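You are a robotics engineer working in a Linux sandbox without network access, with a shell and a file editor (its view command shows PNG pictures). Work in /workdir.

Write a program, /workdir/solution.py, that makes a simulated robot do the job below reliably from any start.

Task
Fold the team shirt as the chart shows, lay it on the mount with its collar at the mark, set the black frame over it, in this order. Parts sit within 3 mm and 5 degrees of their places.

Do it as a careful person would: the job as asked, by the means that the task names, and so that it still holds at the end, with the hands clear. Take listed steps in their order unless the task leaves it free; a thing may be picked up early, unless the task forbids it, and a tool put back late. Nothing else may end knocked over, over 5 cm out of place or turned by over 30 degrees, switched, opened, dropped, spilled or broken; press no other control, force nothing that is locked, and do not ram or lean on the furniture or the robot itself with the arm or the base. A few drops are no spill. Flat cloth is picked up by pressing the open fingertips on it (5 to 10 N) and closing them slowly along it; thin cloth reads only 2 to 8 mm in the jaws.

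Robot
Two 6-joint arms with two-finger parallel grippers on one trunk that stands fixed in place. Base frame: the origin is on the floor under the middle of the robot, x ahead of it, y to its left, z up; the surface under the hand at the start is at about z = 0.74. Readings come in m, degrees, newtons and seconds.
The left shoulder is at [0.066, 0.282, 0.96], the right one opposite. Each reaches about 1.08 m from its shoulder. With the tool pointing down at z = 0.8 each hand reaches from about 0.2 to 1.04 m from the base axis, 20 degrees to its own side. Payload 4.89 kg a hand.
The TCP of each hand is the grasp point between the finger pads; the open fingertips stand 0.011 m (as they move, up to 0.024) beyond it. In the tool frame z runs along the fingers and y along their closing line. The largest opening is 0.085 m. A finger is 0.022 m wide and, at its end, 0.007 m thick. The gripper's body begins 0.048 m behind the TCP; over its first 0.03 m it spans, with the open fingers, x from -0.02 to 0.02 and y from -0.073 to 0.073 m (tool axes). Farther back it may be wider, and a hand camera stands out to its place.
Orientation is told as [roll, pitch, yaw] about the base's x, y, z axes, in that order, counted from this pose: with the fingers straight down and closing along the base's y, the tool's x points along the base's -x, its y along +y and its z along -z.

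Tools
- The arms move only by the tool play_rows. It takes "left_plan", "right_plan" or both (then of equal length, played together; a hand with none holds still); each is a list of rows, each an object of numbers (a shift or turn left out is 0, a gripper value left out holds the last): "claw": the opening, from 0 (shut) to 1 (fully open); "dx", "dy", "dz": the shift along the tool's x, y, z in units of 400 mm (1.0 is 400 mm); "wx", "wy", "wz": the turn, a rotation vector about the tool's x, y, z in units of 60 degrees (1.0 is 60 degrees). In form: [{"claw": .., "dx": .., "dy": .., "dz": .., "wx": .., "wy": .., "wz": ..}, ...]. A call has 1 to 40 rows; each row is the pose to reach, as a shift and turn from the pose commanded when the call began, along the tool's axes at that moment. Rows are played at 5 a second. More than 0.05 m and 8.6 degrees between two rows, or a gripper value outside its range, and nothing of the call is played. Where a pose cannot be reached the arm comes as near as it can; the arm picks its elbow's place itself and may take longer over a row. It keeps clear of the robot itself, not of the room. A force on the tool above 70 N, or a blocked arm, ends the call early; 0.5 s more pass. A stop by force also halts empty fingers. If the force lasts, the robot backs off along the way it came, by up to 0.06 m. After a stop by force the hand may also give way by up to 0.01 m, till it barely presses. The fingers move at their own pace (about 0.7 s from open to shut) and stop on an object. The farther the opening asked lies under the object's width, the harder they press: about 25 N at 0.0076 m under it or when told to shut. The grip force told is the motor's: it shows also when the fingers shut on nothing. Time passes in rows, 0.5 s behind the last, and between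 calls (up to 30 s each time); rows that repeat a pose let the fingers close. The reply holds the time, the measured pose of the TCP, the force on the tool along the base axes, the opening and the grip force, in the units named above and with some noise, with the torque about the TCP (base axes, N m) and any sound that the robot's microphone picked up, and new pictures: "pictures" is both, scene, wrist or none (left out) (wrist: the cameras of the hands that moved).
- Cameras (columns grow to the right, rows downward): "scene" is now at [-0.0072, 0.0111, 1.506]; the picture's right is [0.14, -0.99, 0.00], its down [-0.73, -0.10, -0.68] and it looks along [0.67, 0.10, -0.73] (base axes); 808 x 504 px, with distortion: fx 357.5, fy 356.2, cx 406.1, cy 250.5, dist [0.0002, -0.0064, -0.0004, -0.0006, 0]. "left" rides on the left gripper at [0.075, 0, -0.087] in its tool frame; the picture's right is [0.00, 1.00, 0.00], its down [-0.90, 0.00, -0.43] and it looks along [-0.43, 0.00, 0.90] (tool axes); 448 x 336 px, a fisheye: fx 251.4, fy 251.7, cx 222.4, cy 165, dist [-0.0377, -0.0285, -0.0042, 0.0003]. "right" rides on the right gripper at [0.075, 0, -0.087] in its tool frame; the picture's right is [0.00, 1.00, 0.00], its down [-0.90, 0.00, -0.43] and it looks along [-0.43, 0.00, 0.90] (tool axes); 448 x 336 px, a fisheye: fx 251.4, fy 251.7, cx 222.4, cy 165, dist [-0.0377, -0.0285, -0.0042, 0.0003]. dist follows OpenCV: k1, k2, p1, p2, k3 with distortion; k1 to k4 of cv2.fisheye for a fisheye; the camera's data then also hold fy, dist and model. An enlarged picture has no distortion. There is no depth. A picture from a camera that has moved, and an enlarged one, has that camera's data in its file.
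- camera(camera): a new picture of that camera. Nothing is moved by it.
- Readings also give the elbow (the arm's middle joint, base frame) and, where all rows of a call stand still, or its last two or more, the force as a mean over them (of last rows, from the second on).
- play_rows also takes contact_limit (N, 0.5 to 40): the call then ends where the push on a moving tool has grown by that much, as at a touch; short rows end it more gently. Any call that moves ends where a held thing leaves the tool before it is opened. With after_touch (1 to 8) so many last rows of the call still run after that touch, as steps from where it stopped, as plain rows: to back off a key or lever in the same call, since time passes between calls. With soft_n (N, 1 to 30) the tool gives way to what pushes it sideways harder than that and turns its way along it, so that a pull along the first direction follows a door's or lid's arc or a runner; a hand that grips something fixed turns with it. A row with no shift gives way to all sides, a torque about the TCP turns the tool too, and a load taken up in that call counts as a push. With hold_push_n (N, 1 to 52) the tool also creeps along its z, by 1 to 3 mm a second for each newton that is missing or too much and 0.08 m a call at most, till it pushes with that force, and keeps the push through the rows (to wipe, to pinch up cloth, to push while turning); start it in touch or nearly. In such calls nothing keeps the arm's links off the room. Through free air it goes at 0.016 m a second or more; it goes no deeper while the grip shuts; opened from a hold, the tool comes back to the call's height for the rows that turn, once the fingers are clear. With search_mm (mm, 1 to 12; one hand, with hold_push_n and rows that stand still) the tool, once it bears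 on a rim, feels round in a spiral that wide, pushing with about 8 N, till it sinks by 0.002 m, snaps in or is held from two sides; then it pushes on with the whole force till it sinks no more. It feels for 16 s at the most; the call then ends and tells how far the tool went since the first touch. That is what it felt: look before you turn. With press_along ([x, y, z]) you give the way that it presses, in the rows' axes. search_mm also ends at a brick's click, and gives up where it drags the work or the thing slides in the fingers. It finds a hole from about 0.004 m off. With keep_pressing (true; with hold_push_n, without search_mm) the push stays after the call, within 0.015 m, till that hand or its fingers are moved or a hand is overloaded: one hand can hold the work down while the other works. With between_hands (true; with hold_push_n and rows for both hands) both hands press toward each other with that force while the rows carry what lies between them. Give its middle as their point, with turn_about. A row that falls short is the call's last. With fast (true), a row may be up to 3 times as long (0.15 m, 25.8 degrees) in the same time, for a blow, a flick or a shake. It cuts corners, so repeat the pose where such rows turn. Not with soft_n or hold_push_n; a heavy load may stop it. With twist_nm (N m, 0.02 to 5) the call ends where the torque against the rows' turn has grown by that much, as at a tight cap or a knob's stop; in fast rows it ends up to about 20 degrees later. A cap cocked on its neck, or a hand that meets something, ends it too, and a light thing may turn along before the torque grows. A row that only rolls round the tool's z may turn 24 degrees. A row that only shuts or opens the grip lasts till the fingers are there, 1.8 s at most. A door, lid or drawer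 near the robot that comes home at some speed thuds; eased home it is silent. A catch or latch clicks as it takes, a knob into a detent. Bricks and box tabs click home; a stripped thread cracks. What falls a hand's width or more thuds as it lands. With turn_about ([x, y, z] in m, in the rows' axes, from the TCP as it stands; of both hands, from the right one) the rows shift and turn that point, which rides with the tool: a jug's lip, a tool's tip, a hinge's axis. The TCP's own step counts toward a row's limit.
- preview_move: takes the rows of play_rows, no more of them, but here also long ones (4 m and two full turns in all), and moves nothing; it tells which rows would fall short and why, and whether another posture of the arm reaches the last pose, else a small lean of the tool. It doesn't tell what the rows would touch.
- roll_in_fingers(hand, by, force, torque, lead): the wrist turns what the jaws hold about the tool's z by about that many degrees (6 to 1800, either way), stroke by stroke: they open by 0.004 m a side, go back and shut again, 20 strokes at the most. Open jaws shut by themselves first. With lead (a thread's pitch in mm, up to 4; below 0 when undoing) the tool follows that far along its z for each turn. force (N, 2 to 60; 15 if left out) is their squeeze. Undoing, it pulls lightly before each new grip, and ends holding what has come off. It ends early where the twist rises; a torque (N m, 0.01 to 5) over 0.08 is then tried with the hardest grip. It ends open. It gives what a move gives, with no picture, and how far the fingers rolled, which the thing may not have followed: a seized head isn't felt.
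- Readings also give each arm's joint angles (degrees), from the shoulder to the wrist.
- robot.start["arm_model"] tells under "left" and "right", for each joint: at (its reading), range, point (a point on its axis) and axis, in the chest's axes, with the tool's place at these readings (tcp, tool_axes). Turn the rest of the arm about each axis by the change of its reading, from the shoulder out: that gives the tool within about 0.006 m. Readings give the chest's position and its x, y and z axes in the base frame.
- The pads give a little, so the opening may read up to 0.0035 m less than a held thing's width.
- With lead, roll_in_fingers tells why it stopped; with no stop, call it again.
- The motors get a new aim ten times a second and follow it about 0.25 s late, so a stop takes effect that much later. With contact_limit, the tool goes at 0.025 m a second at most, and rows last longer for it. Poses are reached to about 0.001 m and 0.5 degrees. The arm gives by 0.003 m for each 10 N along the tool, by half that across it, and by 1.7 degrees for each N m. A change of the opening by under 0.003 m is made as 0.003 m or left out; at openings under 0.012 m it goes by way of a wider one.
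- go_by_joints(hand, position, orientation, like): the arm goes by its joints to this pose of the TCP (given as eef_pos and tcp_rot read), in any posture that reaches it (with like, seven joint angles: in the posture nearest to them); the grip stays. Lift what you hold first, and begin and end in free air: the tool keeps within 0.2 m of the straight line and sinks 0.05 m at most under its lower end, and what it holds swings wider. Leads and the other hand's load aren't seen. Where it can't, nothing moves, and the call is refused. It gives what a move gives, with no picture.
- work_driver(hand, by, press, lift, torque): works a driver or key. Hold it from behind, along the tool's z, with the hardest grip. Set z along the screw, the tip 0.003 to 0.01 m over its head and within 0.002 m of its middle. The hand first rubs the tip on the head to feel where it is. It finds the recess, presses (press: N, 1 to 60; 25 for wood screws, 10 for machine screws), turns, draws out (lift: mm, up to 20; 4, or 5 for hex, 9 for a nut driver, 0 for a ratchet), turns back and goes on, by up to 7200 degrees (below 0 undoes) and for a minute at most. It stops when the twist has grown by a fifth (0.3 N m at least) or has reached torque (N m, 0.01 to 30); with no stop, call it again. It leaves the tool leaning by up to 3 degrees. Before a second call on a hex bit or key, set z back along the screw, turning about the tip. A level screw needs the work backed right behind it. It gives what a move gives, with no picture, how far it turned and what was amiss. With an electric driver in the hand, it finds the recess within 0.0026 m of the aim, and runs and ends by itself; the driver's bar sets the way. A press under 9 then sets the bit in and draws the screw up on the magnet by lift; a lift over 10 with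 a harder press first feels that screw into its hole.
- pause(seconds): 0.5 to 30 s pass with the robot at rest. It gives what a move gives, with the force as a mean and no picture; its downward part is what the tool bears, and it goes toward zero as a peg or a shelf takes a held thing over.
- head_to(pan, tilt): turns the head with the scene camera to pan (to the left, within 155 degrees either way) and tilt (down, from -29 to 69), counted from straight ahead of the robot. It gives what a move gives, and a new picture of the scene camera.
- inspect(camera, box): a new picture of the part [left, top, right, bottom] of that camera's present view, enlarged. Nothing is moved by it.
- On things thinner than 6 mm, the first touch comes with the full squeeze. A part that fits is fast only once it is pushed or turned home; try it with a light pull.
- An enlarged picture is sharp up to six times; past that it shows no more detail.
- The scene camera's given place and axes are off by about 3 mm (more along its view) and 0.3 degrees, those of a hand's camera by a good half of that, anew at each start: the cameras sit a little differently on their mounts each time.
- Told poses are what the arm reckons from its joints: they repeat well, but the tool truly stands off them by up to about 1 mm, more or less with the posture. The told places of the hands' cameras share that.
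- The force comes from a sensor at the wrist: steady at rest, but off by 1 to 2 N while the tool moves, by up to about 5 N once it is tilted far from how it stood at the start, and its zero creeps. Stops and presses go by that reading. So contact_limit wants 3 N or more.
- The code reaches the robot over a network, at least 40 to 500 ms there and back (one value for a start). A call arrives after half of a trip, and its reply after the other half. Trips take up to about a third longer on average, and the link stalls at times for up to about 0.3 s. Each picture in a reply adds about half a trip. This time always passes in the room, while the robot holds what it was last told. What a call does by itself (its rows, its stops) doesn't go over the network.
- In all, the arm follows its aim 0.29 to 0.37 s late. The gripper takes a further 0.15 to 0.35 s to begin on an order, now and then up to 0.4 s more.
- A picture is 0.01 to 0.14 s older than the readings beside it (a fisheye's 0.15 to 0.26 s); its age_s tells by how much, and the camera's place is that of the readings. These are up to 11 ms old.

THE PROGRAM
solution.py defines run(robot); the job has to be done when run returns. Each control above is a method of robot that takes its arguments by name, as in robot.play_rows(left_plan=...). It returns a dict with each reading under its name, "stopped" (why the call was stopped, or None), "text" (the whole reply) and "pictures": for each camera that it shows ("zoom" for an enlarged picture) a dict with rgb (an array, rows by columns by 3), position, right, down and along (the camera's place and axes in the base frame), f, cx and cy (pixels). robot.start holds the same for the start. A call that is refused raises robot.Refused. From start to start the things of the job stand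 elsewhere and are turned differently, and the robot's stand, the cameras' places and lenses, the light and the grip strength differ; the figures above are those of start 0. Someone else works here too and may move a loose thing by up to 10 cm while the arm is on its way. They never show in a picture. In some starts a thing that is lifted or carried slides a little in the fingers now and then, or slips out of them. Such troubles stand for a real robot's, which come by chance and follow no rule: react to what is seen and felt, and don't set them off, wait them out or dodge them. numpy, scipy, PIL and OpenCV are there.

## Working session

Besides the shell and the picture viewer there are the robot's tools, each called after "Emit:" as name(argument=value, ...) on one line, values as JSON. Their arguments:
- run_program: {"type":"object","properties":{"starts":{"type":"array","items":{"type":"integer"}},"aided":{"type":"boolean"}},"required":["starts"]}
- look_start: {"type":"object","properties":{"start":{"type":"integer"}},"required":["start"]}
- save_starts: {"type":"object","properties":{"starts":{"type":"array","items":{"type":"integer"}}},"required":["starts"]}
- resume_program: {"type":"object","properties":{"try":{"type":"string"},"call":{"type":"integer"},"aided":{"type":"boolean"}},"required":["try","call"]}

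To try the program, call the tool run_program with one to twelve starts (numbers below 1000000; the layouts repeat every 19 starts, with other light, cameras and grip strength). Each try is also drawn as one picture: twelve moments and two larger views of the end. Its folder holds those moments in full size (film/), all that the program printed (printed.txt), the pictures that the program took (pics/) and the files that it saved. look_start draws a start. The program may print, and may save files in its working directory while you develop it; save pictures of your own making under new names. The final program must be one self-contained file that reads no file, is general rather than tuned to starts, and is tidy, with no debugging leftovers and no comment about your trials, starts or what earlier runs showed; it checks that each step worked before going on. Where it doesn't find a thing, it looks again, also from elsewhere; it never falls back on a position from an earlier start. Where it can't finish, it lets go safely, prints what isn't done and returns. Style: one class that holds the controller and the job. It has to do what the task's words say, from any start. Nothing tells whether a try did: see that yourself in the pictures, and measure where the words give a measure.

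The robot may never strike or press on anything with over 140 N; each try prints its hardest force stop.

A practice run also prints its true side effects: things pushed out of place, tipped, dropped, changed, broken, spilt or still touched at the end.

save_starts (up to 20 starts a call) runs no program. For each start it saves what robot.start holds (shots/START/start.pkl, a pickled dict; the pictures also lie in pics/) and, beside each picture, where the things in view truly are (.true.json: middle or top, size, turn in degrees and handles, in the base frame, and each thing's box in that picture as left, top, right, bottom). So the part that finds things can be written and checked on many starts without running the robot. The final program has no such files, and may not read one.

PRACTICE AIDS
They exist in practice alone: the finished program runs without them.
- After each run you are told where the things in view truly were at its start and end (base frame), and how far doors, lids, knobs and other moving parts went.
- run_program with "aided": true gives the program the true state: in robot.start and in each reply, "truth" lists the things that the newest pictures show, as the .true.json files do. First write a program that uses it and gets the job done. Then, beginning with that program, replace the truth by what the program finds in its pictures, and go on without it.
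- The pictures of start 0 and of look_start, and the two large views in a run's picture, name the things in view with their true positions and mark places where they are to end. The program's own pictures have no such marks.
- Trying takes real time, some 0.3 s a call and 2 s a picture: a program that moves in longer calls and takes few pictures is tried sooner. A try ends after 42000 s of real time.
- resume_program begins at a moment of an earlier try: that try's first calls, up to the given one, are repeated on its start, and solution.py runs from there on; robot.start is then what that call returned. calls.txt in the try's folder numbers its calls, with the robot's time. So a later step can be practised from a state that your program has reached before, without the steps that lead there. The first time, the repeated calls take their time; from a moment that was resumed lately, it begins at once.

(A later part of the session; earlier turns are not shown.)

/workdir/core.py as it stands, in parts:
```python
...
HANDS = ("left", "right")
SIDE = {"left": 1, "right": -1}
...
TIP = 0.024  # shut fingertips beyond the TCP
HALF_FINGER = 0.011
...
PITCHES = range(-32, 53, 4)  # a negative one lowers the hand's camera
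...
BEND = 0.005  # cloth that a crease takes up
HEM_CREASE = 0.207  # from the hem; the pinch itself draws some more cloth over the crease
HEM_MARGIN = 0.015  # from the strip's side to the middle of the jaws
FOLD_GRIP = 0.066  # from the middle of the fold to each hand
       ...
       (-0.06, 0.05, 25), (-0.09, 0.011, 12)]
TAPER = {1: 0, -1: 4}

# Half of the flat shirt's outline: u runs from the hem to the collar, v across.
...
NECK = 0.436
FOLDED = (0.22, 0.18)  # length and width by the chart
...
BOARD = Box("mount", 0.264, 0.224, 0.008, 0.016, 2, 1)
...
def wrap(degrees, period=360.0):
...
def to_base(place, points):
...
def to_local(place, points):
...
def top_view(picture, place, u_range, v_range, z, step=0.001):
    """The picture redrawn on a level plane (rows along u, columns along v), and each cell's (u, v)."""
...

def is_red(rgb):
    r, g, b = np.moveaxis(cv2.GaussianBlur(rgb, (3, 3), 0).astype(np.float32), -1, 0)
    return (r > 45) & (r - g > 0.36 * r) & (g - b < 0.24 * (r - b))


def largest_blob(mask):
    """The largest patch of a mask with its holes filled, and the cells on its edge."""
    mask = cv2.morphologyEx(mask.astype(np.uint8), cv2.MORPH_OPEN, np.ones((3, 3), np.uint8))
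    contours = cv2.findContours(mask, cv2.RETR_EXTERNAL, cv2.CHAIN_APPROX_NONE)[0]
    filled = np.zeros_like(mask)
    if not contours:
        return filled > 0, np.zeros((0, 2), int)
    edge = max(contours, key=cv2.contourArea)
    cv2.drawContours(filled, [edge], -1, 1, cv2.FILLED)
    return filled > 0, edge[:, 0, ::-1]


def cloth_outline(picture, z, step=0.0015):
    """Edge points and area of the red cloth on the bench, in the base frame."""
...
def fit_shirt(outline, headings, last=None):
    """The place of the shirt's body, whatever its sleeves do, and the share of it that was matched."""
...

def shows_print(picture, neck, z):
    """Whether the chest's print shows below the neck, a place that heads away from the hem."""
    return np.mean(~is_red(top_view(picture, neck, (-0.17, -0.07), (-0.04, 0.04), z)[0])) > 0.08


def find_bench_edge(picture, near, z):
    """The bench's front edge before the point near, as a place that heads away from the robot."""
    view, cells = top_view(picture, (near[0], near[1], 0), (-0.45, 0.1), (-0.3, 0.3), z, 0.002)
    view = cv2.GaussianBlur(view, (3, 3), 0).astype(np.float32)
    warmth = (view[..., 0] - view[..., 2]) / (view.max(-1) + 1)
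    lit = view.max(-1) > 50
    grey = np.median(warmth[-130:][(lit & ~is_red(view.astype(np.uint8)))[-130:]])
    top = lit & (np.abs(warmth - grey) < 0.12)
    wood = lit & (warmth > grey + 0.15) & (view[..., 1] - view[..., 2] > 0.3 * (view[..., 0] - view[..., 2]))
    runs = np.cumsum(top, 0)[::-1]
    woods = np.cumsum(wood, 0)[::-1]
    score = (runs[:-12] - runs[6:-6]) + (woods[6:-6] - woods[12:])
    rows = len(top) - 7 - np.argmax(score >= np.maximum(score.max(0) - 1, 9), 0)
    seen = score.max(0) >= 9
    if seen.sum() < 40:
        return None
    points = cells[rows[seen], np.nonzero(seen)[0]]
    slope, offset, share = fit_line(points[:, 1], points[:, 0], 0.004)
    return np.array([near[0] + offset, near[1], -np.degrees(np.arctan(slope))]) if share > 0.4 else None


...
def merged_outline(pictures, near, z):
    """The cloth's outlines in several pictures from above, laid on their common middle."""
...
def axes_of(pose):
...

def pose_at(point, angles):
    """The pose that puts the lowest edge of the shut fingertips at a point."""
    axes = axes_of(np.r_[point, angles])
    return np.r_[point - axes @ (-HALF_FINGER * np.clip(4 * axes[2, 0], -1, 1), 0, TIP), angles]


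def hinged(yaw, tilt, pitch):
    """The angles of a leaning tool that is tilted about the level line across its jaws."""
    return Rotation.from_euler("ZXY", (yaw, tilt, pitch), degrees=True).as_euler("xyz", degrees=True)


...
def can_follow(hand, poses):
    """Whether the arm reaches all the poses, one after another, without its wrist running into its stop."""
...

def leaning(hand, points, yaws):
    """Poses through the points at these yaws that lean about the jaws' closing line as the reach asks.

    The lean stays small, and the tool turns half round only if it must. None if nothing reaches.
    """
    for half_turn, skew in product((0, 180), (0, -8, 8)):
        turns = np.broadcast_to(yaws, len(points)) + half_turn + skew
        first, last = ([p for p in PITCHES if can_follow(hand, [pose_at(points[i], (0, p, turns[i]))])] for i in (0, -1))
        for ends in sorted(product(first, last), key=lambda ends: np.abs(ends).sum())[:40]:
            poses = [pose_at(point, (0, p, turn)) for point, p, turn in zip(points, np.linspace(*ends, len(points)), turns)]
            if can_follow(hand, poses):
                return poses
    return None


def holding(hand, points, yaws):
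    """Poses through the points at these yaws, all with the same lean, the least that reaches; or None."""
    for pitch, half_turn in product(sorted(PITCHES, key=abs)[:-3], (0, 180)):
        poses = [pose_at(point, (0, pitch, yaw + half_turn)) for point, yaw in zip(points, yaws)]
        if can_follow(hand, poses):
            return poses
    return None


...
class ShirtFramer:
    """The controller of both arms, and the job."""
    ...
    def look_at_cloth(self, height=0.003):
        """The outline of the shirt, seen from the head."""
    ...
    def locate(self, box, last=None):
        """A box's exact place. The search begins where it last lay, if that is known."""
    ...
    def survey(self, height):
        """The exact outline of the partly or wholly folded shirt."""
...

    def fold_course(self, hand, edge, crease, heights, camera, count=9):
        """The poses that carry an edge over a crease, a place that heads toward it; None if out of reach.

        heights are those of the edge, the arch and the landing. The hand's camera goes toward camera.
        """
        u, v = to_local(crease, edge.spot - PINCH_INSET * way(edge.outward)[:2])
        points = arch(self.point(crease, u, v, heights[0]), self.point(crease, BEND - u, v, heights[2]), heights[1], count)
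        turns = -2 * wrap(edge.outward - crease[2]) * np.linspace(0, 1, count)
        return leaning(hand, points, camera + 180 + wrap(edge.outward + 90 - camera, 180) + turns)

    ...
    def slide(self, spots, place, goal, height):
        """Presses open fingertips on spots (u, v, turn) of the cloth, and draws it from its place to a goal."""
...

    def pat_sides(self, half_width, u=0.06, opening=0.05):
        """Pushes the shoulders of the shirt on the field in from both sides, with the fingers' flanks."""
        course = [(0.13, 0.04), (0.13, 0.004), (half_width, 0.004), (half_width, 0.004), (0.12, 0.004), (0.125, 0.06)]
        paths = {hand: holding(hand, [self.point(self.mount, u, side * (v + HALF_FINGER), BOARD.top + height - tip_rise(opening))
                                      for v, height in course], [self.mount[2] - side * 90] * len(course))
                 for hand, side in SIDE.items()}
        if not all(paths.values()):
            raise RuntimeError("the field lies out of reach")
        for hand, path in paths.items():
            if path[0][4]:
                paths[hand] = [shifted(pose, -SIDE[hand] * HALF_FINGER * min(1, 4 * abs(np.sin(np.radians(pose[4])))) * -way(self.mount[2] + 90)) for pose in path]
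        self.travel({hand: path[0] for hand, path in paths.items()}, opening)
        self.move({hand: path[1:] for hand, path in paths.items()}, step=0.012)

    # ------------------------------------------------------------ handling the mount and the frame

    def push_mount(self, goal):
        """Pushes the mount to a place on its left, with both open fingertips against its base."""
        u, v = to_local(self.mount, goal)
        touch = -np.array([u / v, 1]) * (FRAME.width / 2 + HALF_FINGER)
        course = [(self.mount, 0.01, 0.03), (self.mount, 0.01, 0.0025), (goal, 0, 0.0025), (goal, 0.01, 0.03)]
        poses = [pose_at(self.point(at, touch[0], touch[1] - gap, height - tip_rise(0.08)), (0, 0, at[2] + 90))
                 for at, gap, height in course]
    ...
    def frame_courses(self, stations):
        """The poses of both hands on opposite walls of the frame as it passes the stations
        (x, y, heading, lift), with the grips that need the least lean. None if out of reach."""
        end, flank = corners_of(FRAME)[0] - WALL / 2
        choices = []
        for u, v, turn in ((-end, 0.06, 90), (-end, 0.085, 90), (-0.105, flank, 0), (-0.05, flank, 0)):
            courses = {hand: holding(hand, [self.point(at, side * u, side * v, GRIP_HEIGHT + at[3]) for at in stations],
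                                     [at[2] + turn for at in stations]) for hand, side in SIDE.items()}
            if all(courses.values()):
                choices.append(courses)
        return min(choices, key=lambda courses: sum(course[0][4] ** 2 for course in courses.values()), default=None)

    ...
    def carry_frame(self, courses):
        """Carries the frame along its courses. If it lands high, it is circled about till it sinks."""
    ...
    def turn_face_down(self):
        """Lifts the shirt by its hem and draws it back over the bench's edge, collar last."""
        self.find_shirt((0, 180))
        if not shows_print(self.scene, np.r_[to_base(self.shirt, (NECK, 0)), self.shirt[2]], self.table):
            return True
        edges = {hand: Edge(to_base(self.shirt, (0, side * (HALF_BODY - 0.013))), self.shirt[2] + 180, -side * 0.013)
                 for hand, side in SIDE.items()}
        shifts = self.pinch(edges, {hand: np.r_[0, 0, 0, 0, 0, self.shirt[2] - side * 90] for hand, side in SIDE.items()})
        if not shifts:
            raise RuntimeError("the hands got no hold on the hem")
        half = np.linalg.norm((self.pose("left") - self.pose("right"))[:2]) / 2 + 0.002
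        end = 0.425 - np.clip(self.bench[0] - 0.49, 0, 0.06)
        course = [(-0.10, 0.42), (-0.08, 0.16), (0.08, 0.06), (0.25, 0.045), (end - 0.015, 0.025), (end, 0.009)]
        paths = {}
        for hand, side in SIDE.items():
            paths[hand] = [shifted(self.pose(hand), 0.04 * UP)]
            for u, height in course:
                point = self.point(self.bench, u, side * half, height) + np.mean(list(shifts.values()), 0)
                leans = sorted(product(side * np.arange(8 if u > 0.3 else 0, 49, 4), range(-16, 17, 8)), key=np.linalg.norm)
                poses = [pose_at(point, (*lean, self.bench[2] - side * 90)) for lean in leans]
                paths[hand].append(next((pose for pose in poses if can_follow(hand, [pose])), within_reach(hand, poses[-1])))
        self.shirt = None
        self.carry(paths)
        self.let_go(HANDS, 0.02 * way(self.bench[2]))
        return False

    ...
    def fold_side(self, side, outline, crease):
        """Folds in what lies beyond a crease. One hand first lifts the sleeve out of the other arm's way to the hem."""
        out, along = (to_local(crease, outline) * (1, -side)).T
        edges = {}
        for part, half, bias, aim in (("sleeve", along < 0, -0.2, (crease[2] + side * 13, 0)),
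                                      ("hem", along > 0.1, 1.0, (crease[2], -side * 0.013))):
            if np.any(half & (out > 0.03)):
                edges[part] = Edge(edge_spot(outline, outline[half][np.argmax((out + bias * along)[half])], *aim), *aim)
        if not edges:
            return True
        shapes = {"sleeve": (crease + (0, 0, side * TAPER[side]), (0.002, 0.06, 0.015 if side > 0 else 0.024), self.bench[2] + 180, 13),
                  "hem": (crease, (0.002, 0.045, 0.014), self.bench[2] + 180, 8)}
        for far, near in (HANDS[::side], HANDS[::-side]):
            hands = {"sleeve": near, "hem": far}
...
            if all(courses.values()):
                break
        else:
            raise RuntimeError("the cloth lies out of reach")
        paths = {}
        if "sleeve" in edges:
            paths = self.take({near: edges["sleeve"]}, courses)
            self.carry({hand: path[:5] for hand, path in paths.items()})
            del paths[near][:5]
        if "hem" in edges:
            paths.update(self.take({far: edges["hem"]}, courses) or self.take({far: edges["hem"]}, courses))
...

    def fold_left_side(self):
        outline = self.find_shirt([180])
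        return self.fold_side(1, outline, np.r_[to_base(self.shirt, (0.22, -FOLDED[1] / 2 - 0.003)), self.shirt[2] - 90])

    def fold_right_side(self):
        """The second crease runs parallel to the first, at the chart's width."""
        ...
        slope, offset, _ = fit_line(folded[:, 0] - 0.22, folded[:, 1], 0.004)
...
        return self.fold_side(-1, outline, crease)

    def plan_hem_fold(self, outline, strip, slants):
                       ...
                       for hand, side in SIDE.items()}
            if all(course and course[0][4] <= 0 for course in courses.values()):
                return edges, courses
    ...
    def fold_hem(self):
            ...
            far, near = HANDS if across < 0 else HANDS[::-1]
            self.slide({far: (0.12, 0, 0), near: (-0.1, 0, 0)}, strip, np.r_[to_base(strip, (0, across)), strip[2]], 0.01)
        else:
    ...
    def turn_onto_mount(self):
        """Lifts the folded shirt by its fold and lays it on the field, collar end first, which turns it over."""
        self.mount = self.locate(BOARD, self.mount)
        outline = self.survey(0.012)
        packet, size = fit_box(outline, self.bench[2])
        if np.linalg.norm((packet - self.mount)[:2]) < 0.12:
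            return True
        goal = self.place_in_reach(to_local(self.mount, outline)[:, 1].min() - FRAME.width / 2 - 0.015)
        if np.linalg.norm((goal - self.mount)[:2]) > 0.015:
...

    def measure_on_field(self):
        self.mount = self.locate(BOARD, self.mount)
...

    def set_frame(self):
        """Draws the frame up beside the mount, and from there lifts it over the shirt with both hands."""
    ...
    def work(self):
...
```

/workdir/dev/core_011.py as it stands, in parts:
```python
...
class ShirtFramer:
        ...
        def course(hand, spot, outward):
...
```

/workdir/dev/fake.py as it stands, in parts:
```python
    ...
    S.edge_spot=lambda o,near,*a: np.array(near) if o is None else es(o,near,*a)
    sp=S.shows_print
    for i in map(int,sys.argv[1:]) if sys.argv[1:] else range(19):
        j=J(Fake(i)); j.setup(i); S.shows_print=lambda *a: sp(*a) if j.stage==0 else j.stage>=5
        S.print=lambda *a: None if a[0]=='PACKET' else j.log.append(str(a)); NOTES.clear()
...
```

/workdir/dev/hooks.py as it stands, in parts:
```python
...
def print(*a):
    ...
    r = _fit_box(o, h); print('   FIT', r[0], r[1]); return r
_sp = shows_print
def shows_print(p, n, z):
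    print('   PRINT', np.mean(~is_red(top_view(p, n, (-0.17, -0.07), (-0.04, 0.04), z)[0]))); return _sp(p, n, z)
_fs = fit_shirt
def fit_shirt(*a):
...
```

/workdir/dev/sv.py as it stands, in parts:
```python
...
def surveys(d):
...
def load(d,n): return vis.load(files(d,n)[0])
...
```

```bash
cd /workdir && python3 - <<'E'
s=open('core.py').read()
def rep(a,b):
    global s
    assert s.count(a)==1,(s.count(a),a)
    s=s.replace(a,b)
def block(a,b,new):
    global s
    i=s.index(a); j=s.index(b,i); s=s[:i]+new+s[j:]
rep("HEM_CREASE = 0.207","HEM_CREASE = 0.212")
rep("TAPER = {1: 0, -1: 4}\n",'''
# The creases of the sides give way toward both ends when the shirt is turned over. So they are laid
# with a taper: degrees toward the shoulder and toward the hem, for the left and the right side.
TAPER = {1: (3.5, 4.0), -1: (7.0, 4.0)}
''')
block('def is_red(','def largest_blob(','''def is_red(rgb):
    """Where a picture shows the shirt's colour at half its strength or more, however pale the light makes it."""
    r, g, b = np.moveaxis(cv2.GaussianBlur(rgb, (3, 3), 0).astype(np.float32), -1, 0)
    redness = np.where((r > 45) & (g - b < 0.24 * (r - b)), (r - g) / np.maximum(r, 1), 0)
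    return redness > 0.55 * np.median(np.r_[redness[redness > 0.3], 0.6])


''')
block('def pose_at(','def hinged(','''def pose_at(point, angles, first=None):
    """The pose that puts the lowest edge of the shut fingertips at a point; or the edge that was lowest at first."""
    lean = axes_of(np.r_[point, angles if first is None else first])[2, 0]
    return np.r_[point - axes_of(np.r_[point, angles]) @ (-HALF_FINGER * np.clip(4 * lean, -1, 1), 0, TIP), angles]


''')
block('def leaning(','def holding(','''def leaning(hand, points, yaws, least=0):
    """Poses through the points at these yaws that lean about the jaws' closing line as the reach asks,
    and by least at least. None if nothing reaches."""
    for skew in (0, -8, 8):
        turns = np.broadcast_to(yaws, len(points)) + skew
        first, last = ([p for p in PITCHES if p <= -least and can_follow(hand, [pose_at(points[i], (0, p, turns[i]))])]
                       for i in (0, -1))
        for ends in sorted(product(first, last), key=sum, reverse=True):
            angles = np.c_[0 * turns, np.linspace(*ends, len(points)), turns]
            poses = [pose_at(point, now, angles[0]) for point, now in zip(points, angles)]
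            if can_follow(hand, poses):
                return poses
    return None


''')
rep("def fold_course(self, hand, edge, crease, heights, camera, count=9):","def fold_course(self, hand, edge, crease, heights, camera, count=9, lean=0):")
rep("wrap(edge.outward + 90 - camera, 180) + turns)","wrap(edge.outward + 90 - camera, 180) + turns, lean)")
block('    def pat_sides(','    # ------------------------------------------------------------ handling the mount','')
block('        shapes = {"sleeve"','            if all(courses.values()):\n                break','''        creases = [crease + (0, 0, side * turn) for turn in np.multiply(TAPER[side], (1, -1))]
        for far, near, lean in ((*HANDS[::side], 0), (*HANDS[::-side], 20)):
            shapes = {"sleeve": (creases[0], (0.002, 0.06, 0.015 if side > 0 else 0.024), self.bench[2] + 180, 13),
                      "hem": (creases[1], (0.002, 0.05, 0.014 if side > 0 else 0.017), self.bench[2] + 180, 8, lean)}
            hands = {"sleeve": near, "hem": far}
            courses = {hands[part]: self.fold_course(hands[part], edge, *shapes[part]) for part, edge in edges.items()}
''')
rep("(0.22, -FOLDED[1] / 2 - 0.003))","(0.22, -FOLDED[1] / 2 - 0.005))")
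rep("(0.22, offset + FOLDED[1] - 0.002))","(0.22, offset + FOLDED[1] - 0.002))")
rep("if all(course and course[0][4] <= 0 for course in courses.values()):","if all(courses.values()):")
rep("{far: (0.12, 0, 0), near: (-0.1, 0, 0)}","{far: (0.15, 0, 0), near: (-0.125, 0, 0)}")
rep('''        self.mount = self.locate(BOARD, self.mount)
        outline = self.survey(0.012)
        packet, size = fit_box(outline, self.bench[2])
        if np.linalg.norm((packet - self.mount)[:2]) < 0.12:
            return True
''','''        self.mount = self.locate(BOARD, self.mount)
        if red_share(self.above[0], self.mount, (-0.09, 0.09), self.table + BOARD.top) > 0.4:
            return True
        outline = self.survey(0.012)
        packet, size = fit_box(outline, self.bench[2])
''')
block('def shows_print(','def find_bench_edge(','''def red_share(picture, place, u_range, z):
    """The share of a band along a place's heading that has the shirt's colour."""
    return np.mean(is_red(top_view(picture, place, u_range, (-0.04, 0.04), z)[0]))


def shows_print(picture, place, neck, z):
    """Whether the chest's print shows below the neck, which lies so far ahead of a place."""
    return red_share(picture, place, (neck - 0.17, neck - 0.07), z) < 0.92


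''')
rep("shows_print(self.scene, np.r_[to_base(self.shirt, (NECK, 0)), self.shirt[2]], self.table)","shows_print(self.scene, self.shirt, NECK, self.table)")
block('    def measure_on_field(','    def set_frame(','''    def square_on_field(self, tolerance=0.0025):
        """Measures the folded shirt against the chart, and draws it to the middle of the field."""
        self.mount = self.locate(BOARD, self.mount)
        z = self.table + BOARD.top + 0.012
        packet, size = fit_box(merged_outline(self.above, self.mount, z), self.mount[2])
        if np.abs(size - FOLDED).max() > 0.03 or not shows_print(self.above[0], packet, size[0] / 2, z):
            raise RuntimeError("the shirt does not lie as the chart shows")
        goal = np.r_[to_base(self.mount, (0.002, 0)), self.mount[2]]
        if np.linalg.norm((packet - goal)[:2]) < tolerance and abs(packet[2] - goal[2]) < 800 * tolerance:
            return True
        self.slide({hand: (-0.02, side * FOLD_GRIP, -side * 90) for hand, side in SIDE.items()}, packet, goal, BOARD.top + 0.015)
        return False

''')
rep('''        else:
            self.mount = self.locate(BOARD, self.mount)
            self.carry_frame(''','''        elif self.square_on_field(0.006):
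            self.carry_frame(''')
open('core.py','w').write(s)
h=open('dev/hooks.py').read()
i=h.index('_sp = shows_print'); j=h.index('_fs = fit_shirt')
h=h[:i]+'''_rs = red_share
def red_share(*a):
    r = _rs(*a); print('   RED', round(r, 2)); return r
_sq = ShirtFramer.square_on_field
def square_on_field(j, *a):
    global fit_box
    old = fit_box
    def fb(o, h):
        p, size = old(o, h); line = f"PACKET {to_local(j.mount, p)} {p[2] - j.mount[2]:.1f} {size}"
        for t in j.now.get('truth', []):
            if 'team' in t['name']: line += f" LAID {to_local(j.mount, t['centre'])} {to_local(j.mount, t['neck'])} {t['top_z']} hem {to_local(j.mount, t['own_corners'][:2]).ravel()}"
        print(line); return p, size
    fit_box = fb
    try: return _sq(j, *a)
    finally: fit_box = old
ShirtFramer.square_on_field = square_on_field
'''+h[j:]
open('dev/hooks.py','w').write(h)
E
sed -n '/def fold_right_side/,/def plan_hem_fold/p' core.py
```

```text
    def fold_right_side(self):
        """The second crease runs parallel to the first, at the chart's width."""
        outline = self.look_at_cloth()
        if fit_box(outline, self.bench[2])[1][1] < FOLDED[1] + 0.03:
            return True
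        shirt, _ = fit_shirt(outline, [self.shirt[2]], self.shirt)
        local = to_local(shirt, outline)
        folded = local[(local[:, 1] < local[:, 1].min() + 0.04) & (np.abs(local[:, 0] - 0.21) < 0.17)]
        slope, offset, _ = fit_line(folded[:, 0] - 0.22, folded[:, 1], 0.004)
        crease = np.r_[to_base(shirt, (0.22, offset + FOLDED[1] - 0.002)), shirt[2] + 90 + np.degrees(np.arctan(slope))]
        return self.fold_side(-1, outline, crease)

    def plan_hem_fold(self, outline, strip, slants):
```

```bash
cd /workdir && python3 - <<'E'
s=open('core.py').read()
i=s.index('    def fold_right_side'); j=s.index('    def plan_hem_fold')
s=s[:i]+'''    def fold_right_side(self):
        """The second crease is laid at the chart's width from the first."""
        outline = self.look_at_cloth()
        if fit_box(outline, self.bench[2])[1][1] < FOLDED[1] + 0.03:
            return True
        shirt, _ = fit_shirt(outline, [self.shirt[2]], self.shirt)
        u, v = to_local(shirt, outline).T
        first = np.percentile(v[(np.abs(u - 0.22) < 0.03) & (v < 0)], 50)
        return self.fold_side(-1, outline, np.r_[to_base(shirt, (0.22, first + FOLDED[1])), shirt[2] + 90])

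'''+s[j:]
s=s.replace("np.percentile(v[(np.abs(u - 0.22) < 0.03) & (v < 0)], 50)","np.median(v[(np.abs(u - 0.22) < 0.03) & (v < 0)])")
open('core.py','w').write(s)
f=open('dev/fake.py').read()
f=f.replace("S.shows_print=lambda *a: sp(*a) if j.stage==0 else j.stage>=5","S.red_share=lambda *a: rs(*a) if j.stage==0 else .7 if j.stage>=5 else 0 if j.stage==4 else 1").replace("sp=S.shows_print","rs=S.red_share")
open('dev/fake.py','w').write(f)
E
cat > dev/x6.py <<'E'
def dev(robot):
    h = (3, 5)[VAR % 2]
    TAPER[1] = (3.5, h); TAPER[-1] = (7, h)
    print('variant', TAPER)
    ShirtFramer(robot).work()
E
python3 dev/fake.py; cat > /tmp/t.py <<'E'
import sys,glob,pickle; sys.path[:0]=['/workdir','/workdir/dev']
from core import *
import sv, core_014 as O
np.set_printoptions(precision=3,suppress=True)
for d in sorted(glob.glob('dev/keep/015_*')):
    S=sv.surveys(d); print(d[-3:],end=' ')
    for kind,h in (('packet',.012),('laid',.028)):
        if kind not in S: continue
        pics,f=S[kind][-1]; p,s=fit_box(merged_outline([sv.load(d,p) for p in pics],f[:2],.74+h),0); print(kind,round(p[2]-f[2],1),((s-f[3:])*1000).round(1),end=' ')
    print()
w=0
for f in glob.glob('shots/*/start.pkl'):
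    p=pickle.load(open(f,'rb'))['pictures']['scene']; a,b=cloth_outline(p,.743)[1],O.cloth_outline(p,.743)[1]; w=max(w,abs(a/b-1))
print(w)
E
python3 /tmp/t.py
```

```text
0 ; 390.6 ; [0,0] [-8,0] [0,-8] [0,0] push[-0.01  0.03] [0,0] drag carry[0,0] drag
1 ; 393.9 ; [0,0] [-24,0] [0,-4] [0,0] push[-0.02  0.13] [0,0] drag carry[0,0] drag
2 ; 390.9 ; [0,0] [-24,0] [0,-4] [0,0] push[-0.02  0.12] [0,0] drag carry[0,0] drag
3 ; 310.6 ; [0,0] [0,0] [0,0] [0,0] [0,0] drag carry[0,0]
4 ; 317.5 ; [0,0] [0,0] [0,-28] [0,0] [0,0] drag carry[0,0]
5 ; 319.3 ; [0,0] [-4,0] [0,-20] [0,0] [0,0] drag carry[0,0]
6 ; 315.0 ; [0,0] [0,0] [0,-8] [0,0] [0,0] drag carry[0,0]
7 ; 317.7 ; [0,0] [0,0] [0,-20] [0,0] [0,0] drag carry[0,0]
8 ; 319.3 ; [0,0] [0,0] [0,-32] [0,0] [0,0] drag carry[0,0]
9 ; 391.5 ; [0,0] [-12,0] [0,-12] [0,0] push[-0.01  0.04] [0,0] drag carry[0,0] drag
10 ; 315.7 ; [0,0] [0,0] [0,-16] [0,0] [0,0] drag carry[0,0]
11 ; 455.0 ; drag [-8,0] [0,-20] [0,-4] slide0.14 [0,0] push[-0.05  0.3 ] [0,0] drag carry[0,0] drag
12 ; 394.8 ; [0,0] [-16,0] [0,-16] [0,0] push[-0.03  0.15] [0,0] drag carry[0,0] drag
13 ; 391.2 ; [0,0] [-8,0] [0,0] [0,0] push[-0.02  0.12] [0,0] drag carry[0,0] drag
14 ; 395.3 ; [0,0] [-4,0] [0,-20] [0,0] push[-0.01  0.07] [0,0] drag carry[0,0] drag
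15 ; 419.9 ; [0,0] [-4,0] [0,-32] slide-0.13 [0,0] push[-0.01  0.05] [0,0] drag carry[0,0] drag
16 ; 390.5 ; [0,0] [-12,0] [0,-4] [0,0] push[-0.01  0.06] [0,0] drag carry[0,0] drag
17 ; 390.7 ; [0,0] [-12,0] [0,-8] [0,0] push[-0.01  0.06] [0,0] drag carry[0,0] drag
18 ; 395.3 ; [0,0] [-20,0] [0,-4] [0,0] push[-0.03  0.16] [0,0] drag carry[0,0] drag
346 packet 0.1 [0.3 1. ] laid 1.0 [-0.2 -0.1] 
353 packet 0.0 [1.3 0.1] laid -0.1 [-0.4  0.4] 
363 packet -0.1 [0.8 0.7] laid 1.4 [0.2 0. ] 
376 
386 packet -0.0 [0.8 1.2] laid 0.5 [-0.4  0.1] 
389 packet 4.7 [-10.5 -13.4] laid 1.8 [0.6 0.8] 
409 packet 0.0 [1.8 1.9] laid 0.0 [1.6 1.8] 
415 packet -0.0 [0.7 1.3] laid -0.0 [-0.1  0. ] 
429 packet -0.0 [0.8 0.7] laid 3.6 [1.  0.7] 
435 packet -0.0 [1.1 0.9] laid -0.0 [0.  0.5] 
438 packet -0.0 [0.9 0.9] laid 1.2 [0. 1.] 
449 packet 0.0 [1.  0.2] laid 0.5 [-0.8  0.2] 
0.016538053300439115
```

```bash
cd /workdir && ./mk x6
```

```text
(no output)
```

Emit:
run_program(starts=[467,471,457,464,456,461,486,487,479,478,489,493], aided=true)

```text
start 467: the program ran to its end; ended at 863 s after 341 calls; force stops 0; side effects: none; picture: runs/016_start467/film.png
truly, at the start (base frame, m): red team shirt middle [0.834, -0.197, 0.742], its own corners (two of the hem, then the upper outer ends) [[0.61, -0.02, 0.742], [0.595, -0.352, 0.742], [0.937, -0.454, 0.743], [0.96, 0.05, 0.743]], the middle of its top edge [1.037, -0.206, 0.742], 100% lying open; black box frame middle [0.825, 0.265, 0.78], turned 164.0 degrees; shirt mount middle [0.738, -0.62, 0.748], turned -96.0 degrees
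truly, at the end (base frame, m): red team shirt middle [0.738, -0.294, 0.768], its own corners (two of the hem, then the upper outer ends) [[0.842, -0.235, 0.76], [0.837, -0.358, 0.76], [0.752, -0.228, 0.771], [0.81, -0.277, 0.775]], the middle of its top edge [0.848, -0.338, 0.758], 28% lying open; black box frame middle [0.863, 0.117, 0.78], turned 166.0 degrees
truly, parts that move: white mailer left inner wall turns from 90 (shut) to 0 (open) degrees: -0 at the start, -0 to -0 on the way, -0 at the end

start 471: the program ran to its end; ended at 674 s after 252 calls; force stops 0; side effects: none; picture: runs/016_start471/film.png
truly, at the start (base frame, m): red team shirt middle [0.83, 0.134, 0.742], its own corners (two of the hem, then the upper outer ends) [[0.573, 0.259, 0.742], [0.63, -0.07, 0.742], [0.986, -0.096, 0.743], [0.9, 0.402, 0.743]], the middle of its top edge [1.03, 0.168, 0.742], 100% lying open; black box frame middle [0.694, 0.605, 0.78], turned -160.0 degrees; shirt mount middle [0.826, -0.3, 0.748], turned -83.0 degrees
truly, at the end (base frame, m): red team shirt middle [0.814, -0.302, 0.767], its own corners (two of the hem, then the upper outer ends) [[0.923, -0.243, 0.761], [0.931, -0.345, 0.764], [0.819, -0.244, 0.764], [0.833, -0.354, 0.77]], the middle of its top edge [0.927, -0.297, 0.763], 27% lying open; black box frame middle [0.827, -0.301, 0.788], turned -84.0 degrees
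truly, parts that move: white mailer left inner wall turns from 90 (shut) to 0 (open) degrees: -0 at the start, -0 to -0 on the way, -0 at the end; white mailer left wall top turns from 90 (shut) to 0 (open) degrees: -0 at the start, -0 to -0 on the way, -0 at the end; white mailer left outer wall turns from 90 (shut) to 0 (open) degrees: 0 at the start, 0 to 0 on the way, 0 at the end; white mailer left back ear turns from 90 (shut) to 0 (open) degrees: 0 at the start, 0 to 0 on the way, 0 at the end; white mailer left front ear turns from 90 (shut) to 0 (open) degrees: 0 at the start, 0 to 0 on the way, 0 at the end; white mailer left lid wing turns from 90 (shut) to 0 (open) degrees: 0 at the start, 0 to 0 on the way, 0 at the end

start 457: the program ran to its end; ended at 667 s after 225 calls; force stops 0; side effects: none; picture: runs/016_start457/film.png
truly, at the start (base frame, m): red team shirt middle [0.781, -0.074, 0.742], its own corners (two of the hem, then the upper outer ends) [[0.557, 0.103, 0.742], [0.542, -0.23, 0.742], [0.885, -0.331, 0.743], [0.907, 0.173, 0.743]], the middle of its top edge [0.983, -0.083, 0.742], 100% lying open; black box frame middle [0.775, 0.411, 0.78], turned -169.0 degrees; shirt mount middle [0.686, -0.497, 0.748], turned -95.0 degrees
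truly, at the end (base frame, m): red team shirt middle [0.671, -0.496, 0.768], its own corners (two of the hem, then the upper outer ends) [[0.783, -0.466, 0.765], [0.77, -0.556, 0.76], [0.695, -0.438, 0.764], [0.673, -0.542, 0.77]], the middle of its top edge [0.785, -0.51, 0.758], 27% lying open; black box frame middle [0.685, -0.498, 0.788], turned -95.0 degrees; shirt mount middle [0.684, -0.497, 0.748], turned -95.0 degrees
truly, parts that move: white mailer left inner wall turns from 90 (shut) to 0 (open) degrees: -0 at the start, -0 to -0 on the way, -0 at the end; white mailer left lid wing turns from 90 (shut) to 0 (open) degrees: 0 at the start, 0 to 0 on the way, 0 at the end; white mailer left wall top turns from 90 (shut) to 0 (open) degrees: -0 at the start, -0 to -0 on the way, -0 at the end; white mailer left outer wall turns from 90 (shut) to 0 (open) degrees: 0 at the start, 0 to 0 on the way, 0 at the end; white mailer left back ear turns from 90 (shut) to 0 (open) degrees: 0 at the start, 0 to 0 on the way, 0 at the end

start 464: the program ran to its end; ended at 469 s after 175 calls; force stops 0; side effects: none; picture: runs/016_start464/film.png
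truly, at the start (base frame, m): red team shirt middle [0.752, 0.13, 0.742], its own corners (two of the hem, then the upper outer ends) [[0.499, 0.26, 0.742], [0.548, -0.069, 0.742], [0.903, -0.103, 0.743], [0.828, 0.396, 0.743]], the middle of its top edge [0.953, 0.16, 0.742], 100% lying open; black box frame middle [0.721, 0.566, 0.78], turned 95.0 degrees; shirt mount middle [0.74, -0.304, 0.748], turned -84.0 degrees
truly, at the end (base frame, m): red team shirt middle [0.726, -0.305, 0.768], its own corners (two of the hem, then the upper outer ends) [[0.828, -0.264, 0.762], [0.837, -0.356, 0.762], [0.716, -0.233, 0.765], [0.758, -0.342, 0.771]], the middle of its top edge [0.842, -0.297, 0.76], 28% lying open; black box frame middle [0.74, -0.304, 0.788], turned 96.0 degrees
truly, parts that move: white mailer left inner wall turns from 90 (shut) to 0 (open) degrees: -0 at the start, -0 to -0 on the way, -0 at the end; white mailer left wall top turns from 90 (shut) to 0 (open) degrees: -0 at the start, -0 to -0 on the way, -0 at the end; white mailer left front ear turns from 90 (shut) to 0 (open) degrees: 0 at the start, 0 to 0 on the way, 0 at the end; white mailer left outer wall turns from 90 (shut) to 0 (open) degrees: 0 at the start, 0 to 0 on the way, 0 at the end

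start 456: the program ran to its end; ended at 722 s after 264 calls; force stops 0; side effects: none; picture: runs/016_start456/film.png
truly, at the start (base frame, m): red team shirt middle [0.732, 0.012, 0.742], its own corners (two of the hem, then the upper outer ends) [[0.499, 0.178, 0.742], [0.5, -0.155, 0.742], [0.847, -0.24, 0.743], [0.845, 0.265, 0.743]], the middle of its top edge [0.934, 0.013, 0.742], 100% lying open; black box frame middle [0.742, 0.494, 0.78], turned -162.0 degrees; shirt mount middle [0.656, -0.415, 0.748], turned -93.0 degrees
truly, at the end (base frame, m): red team shirt middle [0.643, -0.414, 0.767], its own corners (two of the hem, then the upper outer ends) [[0.758, -0.382, 0.763], [0.745, -0.485, 0.76], [0.644, -0.345, 0.766], [0.657, -0.457, 0.771]], the middle of its top edge [0.758, -0.415, 0.758], 27% lying open; black box frame middle [0.657, -0.416, 0.788], turned -93.0 degrees; shirt mount middle [0.656, -0.416, 0.748], turned -93.0 degrees
truly, parts that move: white mailer left inner wall turns from 90 (shut) to 0 (open) degrees: -0 at the start, -0 to -0 on the way, -0 at the end; white mailer left outer wall turns from 90 (shut) to 0 (open) degrees: 0 at the start, 0 to 0 on the way, 0 at the end; white mailer left back ear turns from 90 (shut) to 0 (open) degrees: 0 at the start, 0 to 0 on the way, 0 at the end; white mailer left lid wing turns from 90 (shut) to 0 (open) degrees: 0 at the start, 0 to 0 on the way, 0 at the end; white mailer left wall top turns from 90 (shut) to 0 (open) degrees: -0 at the start, -0 to -0 on the way, -0 at the end

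start 461: the program ran to its end; ended at 510 s after 185 calls; force stops 0; side effects: none; picture: runs/016_start461/film.png
truly, at the start (base frame, m): red team shirt middle [0.763, 0.083, 0.742], its own corners (two of the hem, then the upper outer ends) [[0.52, 0.233, 0.742], [0.544, -0.1, 0.742], [0.896, -0.161, 0.743], [0.86, 0.343, 0.743]], the middle of its top edge [0.966, 0.097, 0.742], 100% lying open; black box frame middle [0.736, 0.557, 0.78], turned -51.0 degrees; shirt mount middle [0.717, -0.348, 0.748], turned -89.0 degrees
truly, at the end (base frame, m): red team shirt middle [0.702, -0.341, 0.767], its own corners (two of the hem, then the upper outer ends) [[0.807, -0.292, 0.762], [0.798, -0.422, 0.775], [0.702, -0.258, 0.773], [0.729, -0.385, 0.767]], the middle of its top edge [0.822, -0.336, 0.758], 29% lying open; black box frame middle [0.717, -0.349, 0.788], turned 91.0 degrees
truly, parts that move: white mailer left inner wall turns from 90 (shut) to 0 (open) degrees: -0 at the start, -0 to -0 on the way, -0 at the end; white mailer left wall top turns from 90 (shut) to 0 (open) degrees: -0 at the start, -0 to -0 on the way, -0 at the end; white mailer left front ear turns from 90 (shut) to 0 (open) degrees: 0 at the start, 0 to 0 on the way, 0 at the end; white mailer left outer wall turns from 90 (shut) to 0 (open) degrees: 0 at the start, 0 to 0 on the way, 0 at the end

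start 486: the program ran to its end; ended at 512 s after 207 calls; force stops 0; side effects: none; picture: runs/016_start486/film.png
truly, at the start (base frame, m): red team shirt middle [0.834, -0.197, 0.742], its own corners (two of the hem, then the upper outer ends) [[0.61, -0.02, 0.742], [0.595, -0.352, 0.742], [0.937, -0.454, 0.743], [0.96, 0.05, 0.743]], the middle of its top edge [1.037, -0.206, 0.742], 100% lying open; black box frame middle [0.825, 0.265, 0.78], turned 164.0 degrees; shirt mount middle [0.738, -0.62, 0.748], turned -96.0 degrees
truly, at the end (base frame, m): red team shirt middle [0.711, -0.321, 0.768], its own corners (two of the hem, then the upper outer ends) [[0.812, -0.192, 0.755], [0.799, -0.365, 0.763], [0.721, -0.224, 0.771], [0.703, -0.359, 0.777]], the middle of its top edge [0.835, -0.332, 0.758], 29% lying open; black box frame middle [0.792, 0.333, 0.78], turned 163.0 degrees

start 487: the program ran to its end; ended at 655 s after 241 calls; force stops 0; side effects: none; picture: runs/016_start487/film.png
truly, at the start (base frame, m): red team shirt middle [0.823, -0.032, 0.742], its own corners (two of the hem, then the upper outer ends) [[0.573, 0.108, 0.742], [0.611, -0.223, 0.742], [0.965, -0.269, 0.743], [0.908, 0.232, 0.743]], the middle of its top edge [1.024, -0.009, 0.742], 100% lying open; black box frame middle [0.821, 0.475, 0.78], turned -50.0 degrees; shirt mount middle [0.808, -0.428, 0.748], turned -87.0 degrees
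truly, at the end (base frame, m): red team shirt middle [0.796, -0.437, 0.767], its own corners (two of the hem, then the upper outer ends) [[0.889, -0.369, 0.758], [0.897, -0.472, 0.766], [0.823, -0.374, 0.766], [0.824, -0.492, 0.769]], the middle of its top edge [0.912, -0.45, 0.759], 28% lying open; black box frame middle [0.808, -0.431, 0.788], turned 91.0 degrees
truly, parts that move: white mailer left inner wall turns from 90 (shut) to 0 (open) degrees: -0 at the start, -0 to -0 on the way, -0 at the end; white mailer left wall top turns from 90 (shut) to 0 (open) degrees: -0 at the start, -0 to -0 on the way, -0 at the end; white mailer left outer wall turns from 90 (shut) to 0 (open) degrees: 0 at the start, 0 to 0 on the way, 0 at the end; white mailer left back ear turns from 90 (shut) to 0 (open) degrees: 0 at the start, 0 to 0 on the way, 0 at the end; white mailer left front ear turns from 90 (shut) to 0 (open) degrees: 0 at the start, 0 to 0 on the way, 0 at the end; white mailer left lid wing turns from 90 (shut) to 0 (open) degrees: 0 at the start, 0 to 0 on the way, 0 at the end

start 479: the program ran to its end; ended at 572 s after 205 calls; force stops 0; side effects: none; picture: runs/016_start479/film.png
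truly, at the start (base frame, m): red team shirt middle [0.753, 0.114, 0.742], its own corners (two of the hem, then the upper outer ends) [[0.497, 0.239, 0.742], [0.553, -0.089, 0.742], [0.909, -0.116, 0.743], [0.824, 0.382, 0.743]], the middle of its top edge [0.953, 0.148, 0.742], 100% lying open; black box frame middle [0.629, 0.537, 0.78], turned -80.0 degrees; shirt mount middle [0.749, -0.32, 0.748], turned -83.0 degrees
truly, at the end (base frame, m): red team shirt middle [0.742, -0.321, 0.767], its own corners (two of the hem, then the upper outer ends) [[0.848, -0.262, 0.761], [0.853, -0.377, 0.767], [0.765, -0.27, 0.765], [0.793, -0.378, 0.769]], the middle of its top edge [0.847, -0.298, 0.763], 27% lying open; black box frame middle [0.75, -0.32, 0.788], turned -83.0 degrees
truly, parts that move: white mailer left inner wall turns from 90 (shut) to 0 (open) degrees: -0 at the start, -0 to -0 on the way, -0 at the end; white mailer left wall top turns from 90 (shut) to 0 (open) degrees: -0 at the start, -0 to -0 on the way, -0 at the end; white mailer left front ear turns from 90 (shut) to 0 (open) degrees: 0 at the start, 0 to 0 on the way, 0 at the end; white mailer left outer wall turns from 90 (shut) to 0 (open) degrees: 0 at the start, 0 to 0 on the way, 0 at the end

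start 478: the program ran to its end; ended at 594 s after 196 calls; force stops 0; side effects: none; picture: runs/016_start478/film.png
truly, at the start (base frame, m): red team shirt middle [0.712, 0.017, 0.742], its own corners (two of the hem, then the upper outer ends) [[0.481, 0.186, 0.742], [0.478, -0.147, 0.742], [0.824, -0.236, 0.743], [0.829, 0.268, 0.743]], the middle of its top edge [0.914, 0.015, 0.742], 100% lying open; black box frame middle [0.698, 0.44, 0.78], turned 83.0 degrees; shirt mount middle [0.631, -0.409, 0.748], turned -94.0 degrees
truly, at the end (base frame, m): red team shirt middle [0.621, -0.408, 0.768], its own corners (two of the hem, then the upper outer ends) [[0.717, -0.393, 0.766], [0.703, -0.442, 0.763], [0.647, -0.357, 0.765], [0.657, -0.459, 0.769]], the middle of its top edge [0.735, -0.412, 0.758], 27% lying open; black box frame middle [0.63, -0.41, 0.788], turned 86.0 degrees; shirt mount middle [0.631, -0.409, 0.748], turned -94.0 degrees
truly, parts that move: white mailer left inner wall turns from 90 (shut) to 0 (open) degrees: -0 at the start, -0 to -0 on the way, -0 at the end; white mailer left wall top turns from 90 (shut) to 0 (open) degrees: -0 at the start, -0 to -0 on the way, -0 at the end; white mailer left front ear turns from 90 (shut) to 0 (open) degrees: 0 at the start, 0 to 0 on the way, 0 at the end; white mailer left outer wall turns from 90 (shut) to 0 (open) degrees: 0 at the start, 0 to 0 on the way, 0 at the end

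start 489: the program ran to its end; ended at 679 s after 225 calls; force stops 0; side effects: none; picture: runs/016_start489/film.png
truly, at the start (base frame, m): red team shirt middle [0.776, 0.06, 0.742], its own corners (two of the hem, then the upper outer ends) [[0.52, 0.187, 0.742], [0.574, -0.141, 0.742], [0.93, -0.17, 0.743], [0.848, 0.328, 0.743]], the middle of its top edge [0.976, 0.093, 0.742], 100% lying open; black box frame middle [0.722, 0.523, 0.78], turned 163.0 degrees; shirt mount middle [0.769, -0.373, 0.748], turned -84.0 degrees
truly, at the end (base frame, m): red team shirt middle [0.751, -0.371, 0.768], its own corners (two of the hem, then the upper outer ends) [[0.85, -0.312, 0.759], [0.865, -0.398, 0.762], [0.745, -0.29, 0.766], [0.762, -0.399, 0.774]], the middle of its top edge [0.863, -0.353, 0.758], 26% lying open; black box frame middle [0.769, -0.373, 0.788], turned -83.0 degrees
truly, parts that move: white mailer left inner wall turns from 90 (shut) to 0 (open) degrees: -0 at the start, -0 to -0 on the way, -0 at the end; white mailer left wall top turns from 90 (shut) to 0 (open) degrees: -0 at the start, -0 to -0 on the way, -0 at the end; white mailer left outer wall turns from 90 (shut) to 0 (open) degrees: 0 at the start, 0 to 0 on the way, 0 at the end; white mailer left back ear turns from 90 (shut) to 0 (open) degrees: 0 at the start, 0 to 0 on the way, 0 at the end; white mailer left front ear turns from 90 (shut) to 0 (open) degrees: 0 at the start, 0 to 0 on the way, 0 at the end; white mailer left lid wing turns from 90 (shut) to 0 (open) degrees: 0 at the start, 0 to 0 on the way, 0 at the end

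start 493: the program ran to its end; ended at 657 s after 238 calls; force stops 0; side effects: none; picture: runs/016_start493/film.png
truly, at the start (base frame, m): red team shirt middle [0.748, -0.091, 0.742], its own corners (two of the hem, then the upper outer ends) [[0.512, 0.07, 0.742], [0.52, -0.262, 0.742], [0.868, -0.341, 0.743], [0.857, 0.164, 0.743]], the middle of its top edge [0.95, -0.087, 0.742], 100% lying open; black box frame middle [0.662, 0.394, 0.78], turned -14.0 degrees
truly, at the end (base frame, m): red team shirt middle [0.732, -0.498, 0.768], its own corners (two of the hem, then the upper outer ends) [[0.842, -0.444, 0.761], [0.832, -0.54, 0.763], [0.758, -0.434, 0.765], [0.782, -0.548, 0.77]], the middle of its top edge [0.84, -0.494, 0.759], 27% lying open; black box frame middle [0.739, -0.501, 0.788], turned 92.0 degrees
truly, parts that move: white mailer left inner wall turns from 90 (shut) to 0 (open) degrees: -0 at the start, -0 to -0 on the way, -0 at the end; white mailer left wall top turns from 90 (shut) to 0 (open) degrees: -0 at the start, -0 to -0 on the way, -0 at the end; white mailer left outer wall turns from 90 (shut) to 0 (open) degrees: 0 at the start, 0 to 0 on the way, 0 at the end; white mailer left back ear turns from 90 (shut) to 0 (open) degrees: 0 at the start, 0 to 0 on the way, 0 at the end; white mailer left lid wing turns from 90 (shut) to 0 (open) degrees: 0 at the start, 0 to 0 on the way, 0 at the end
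```

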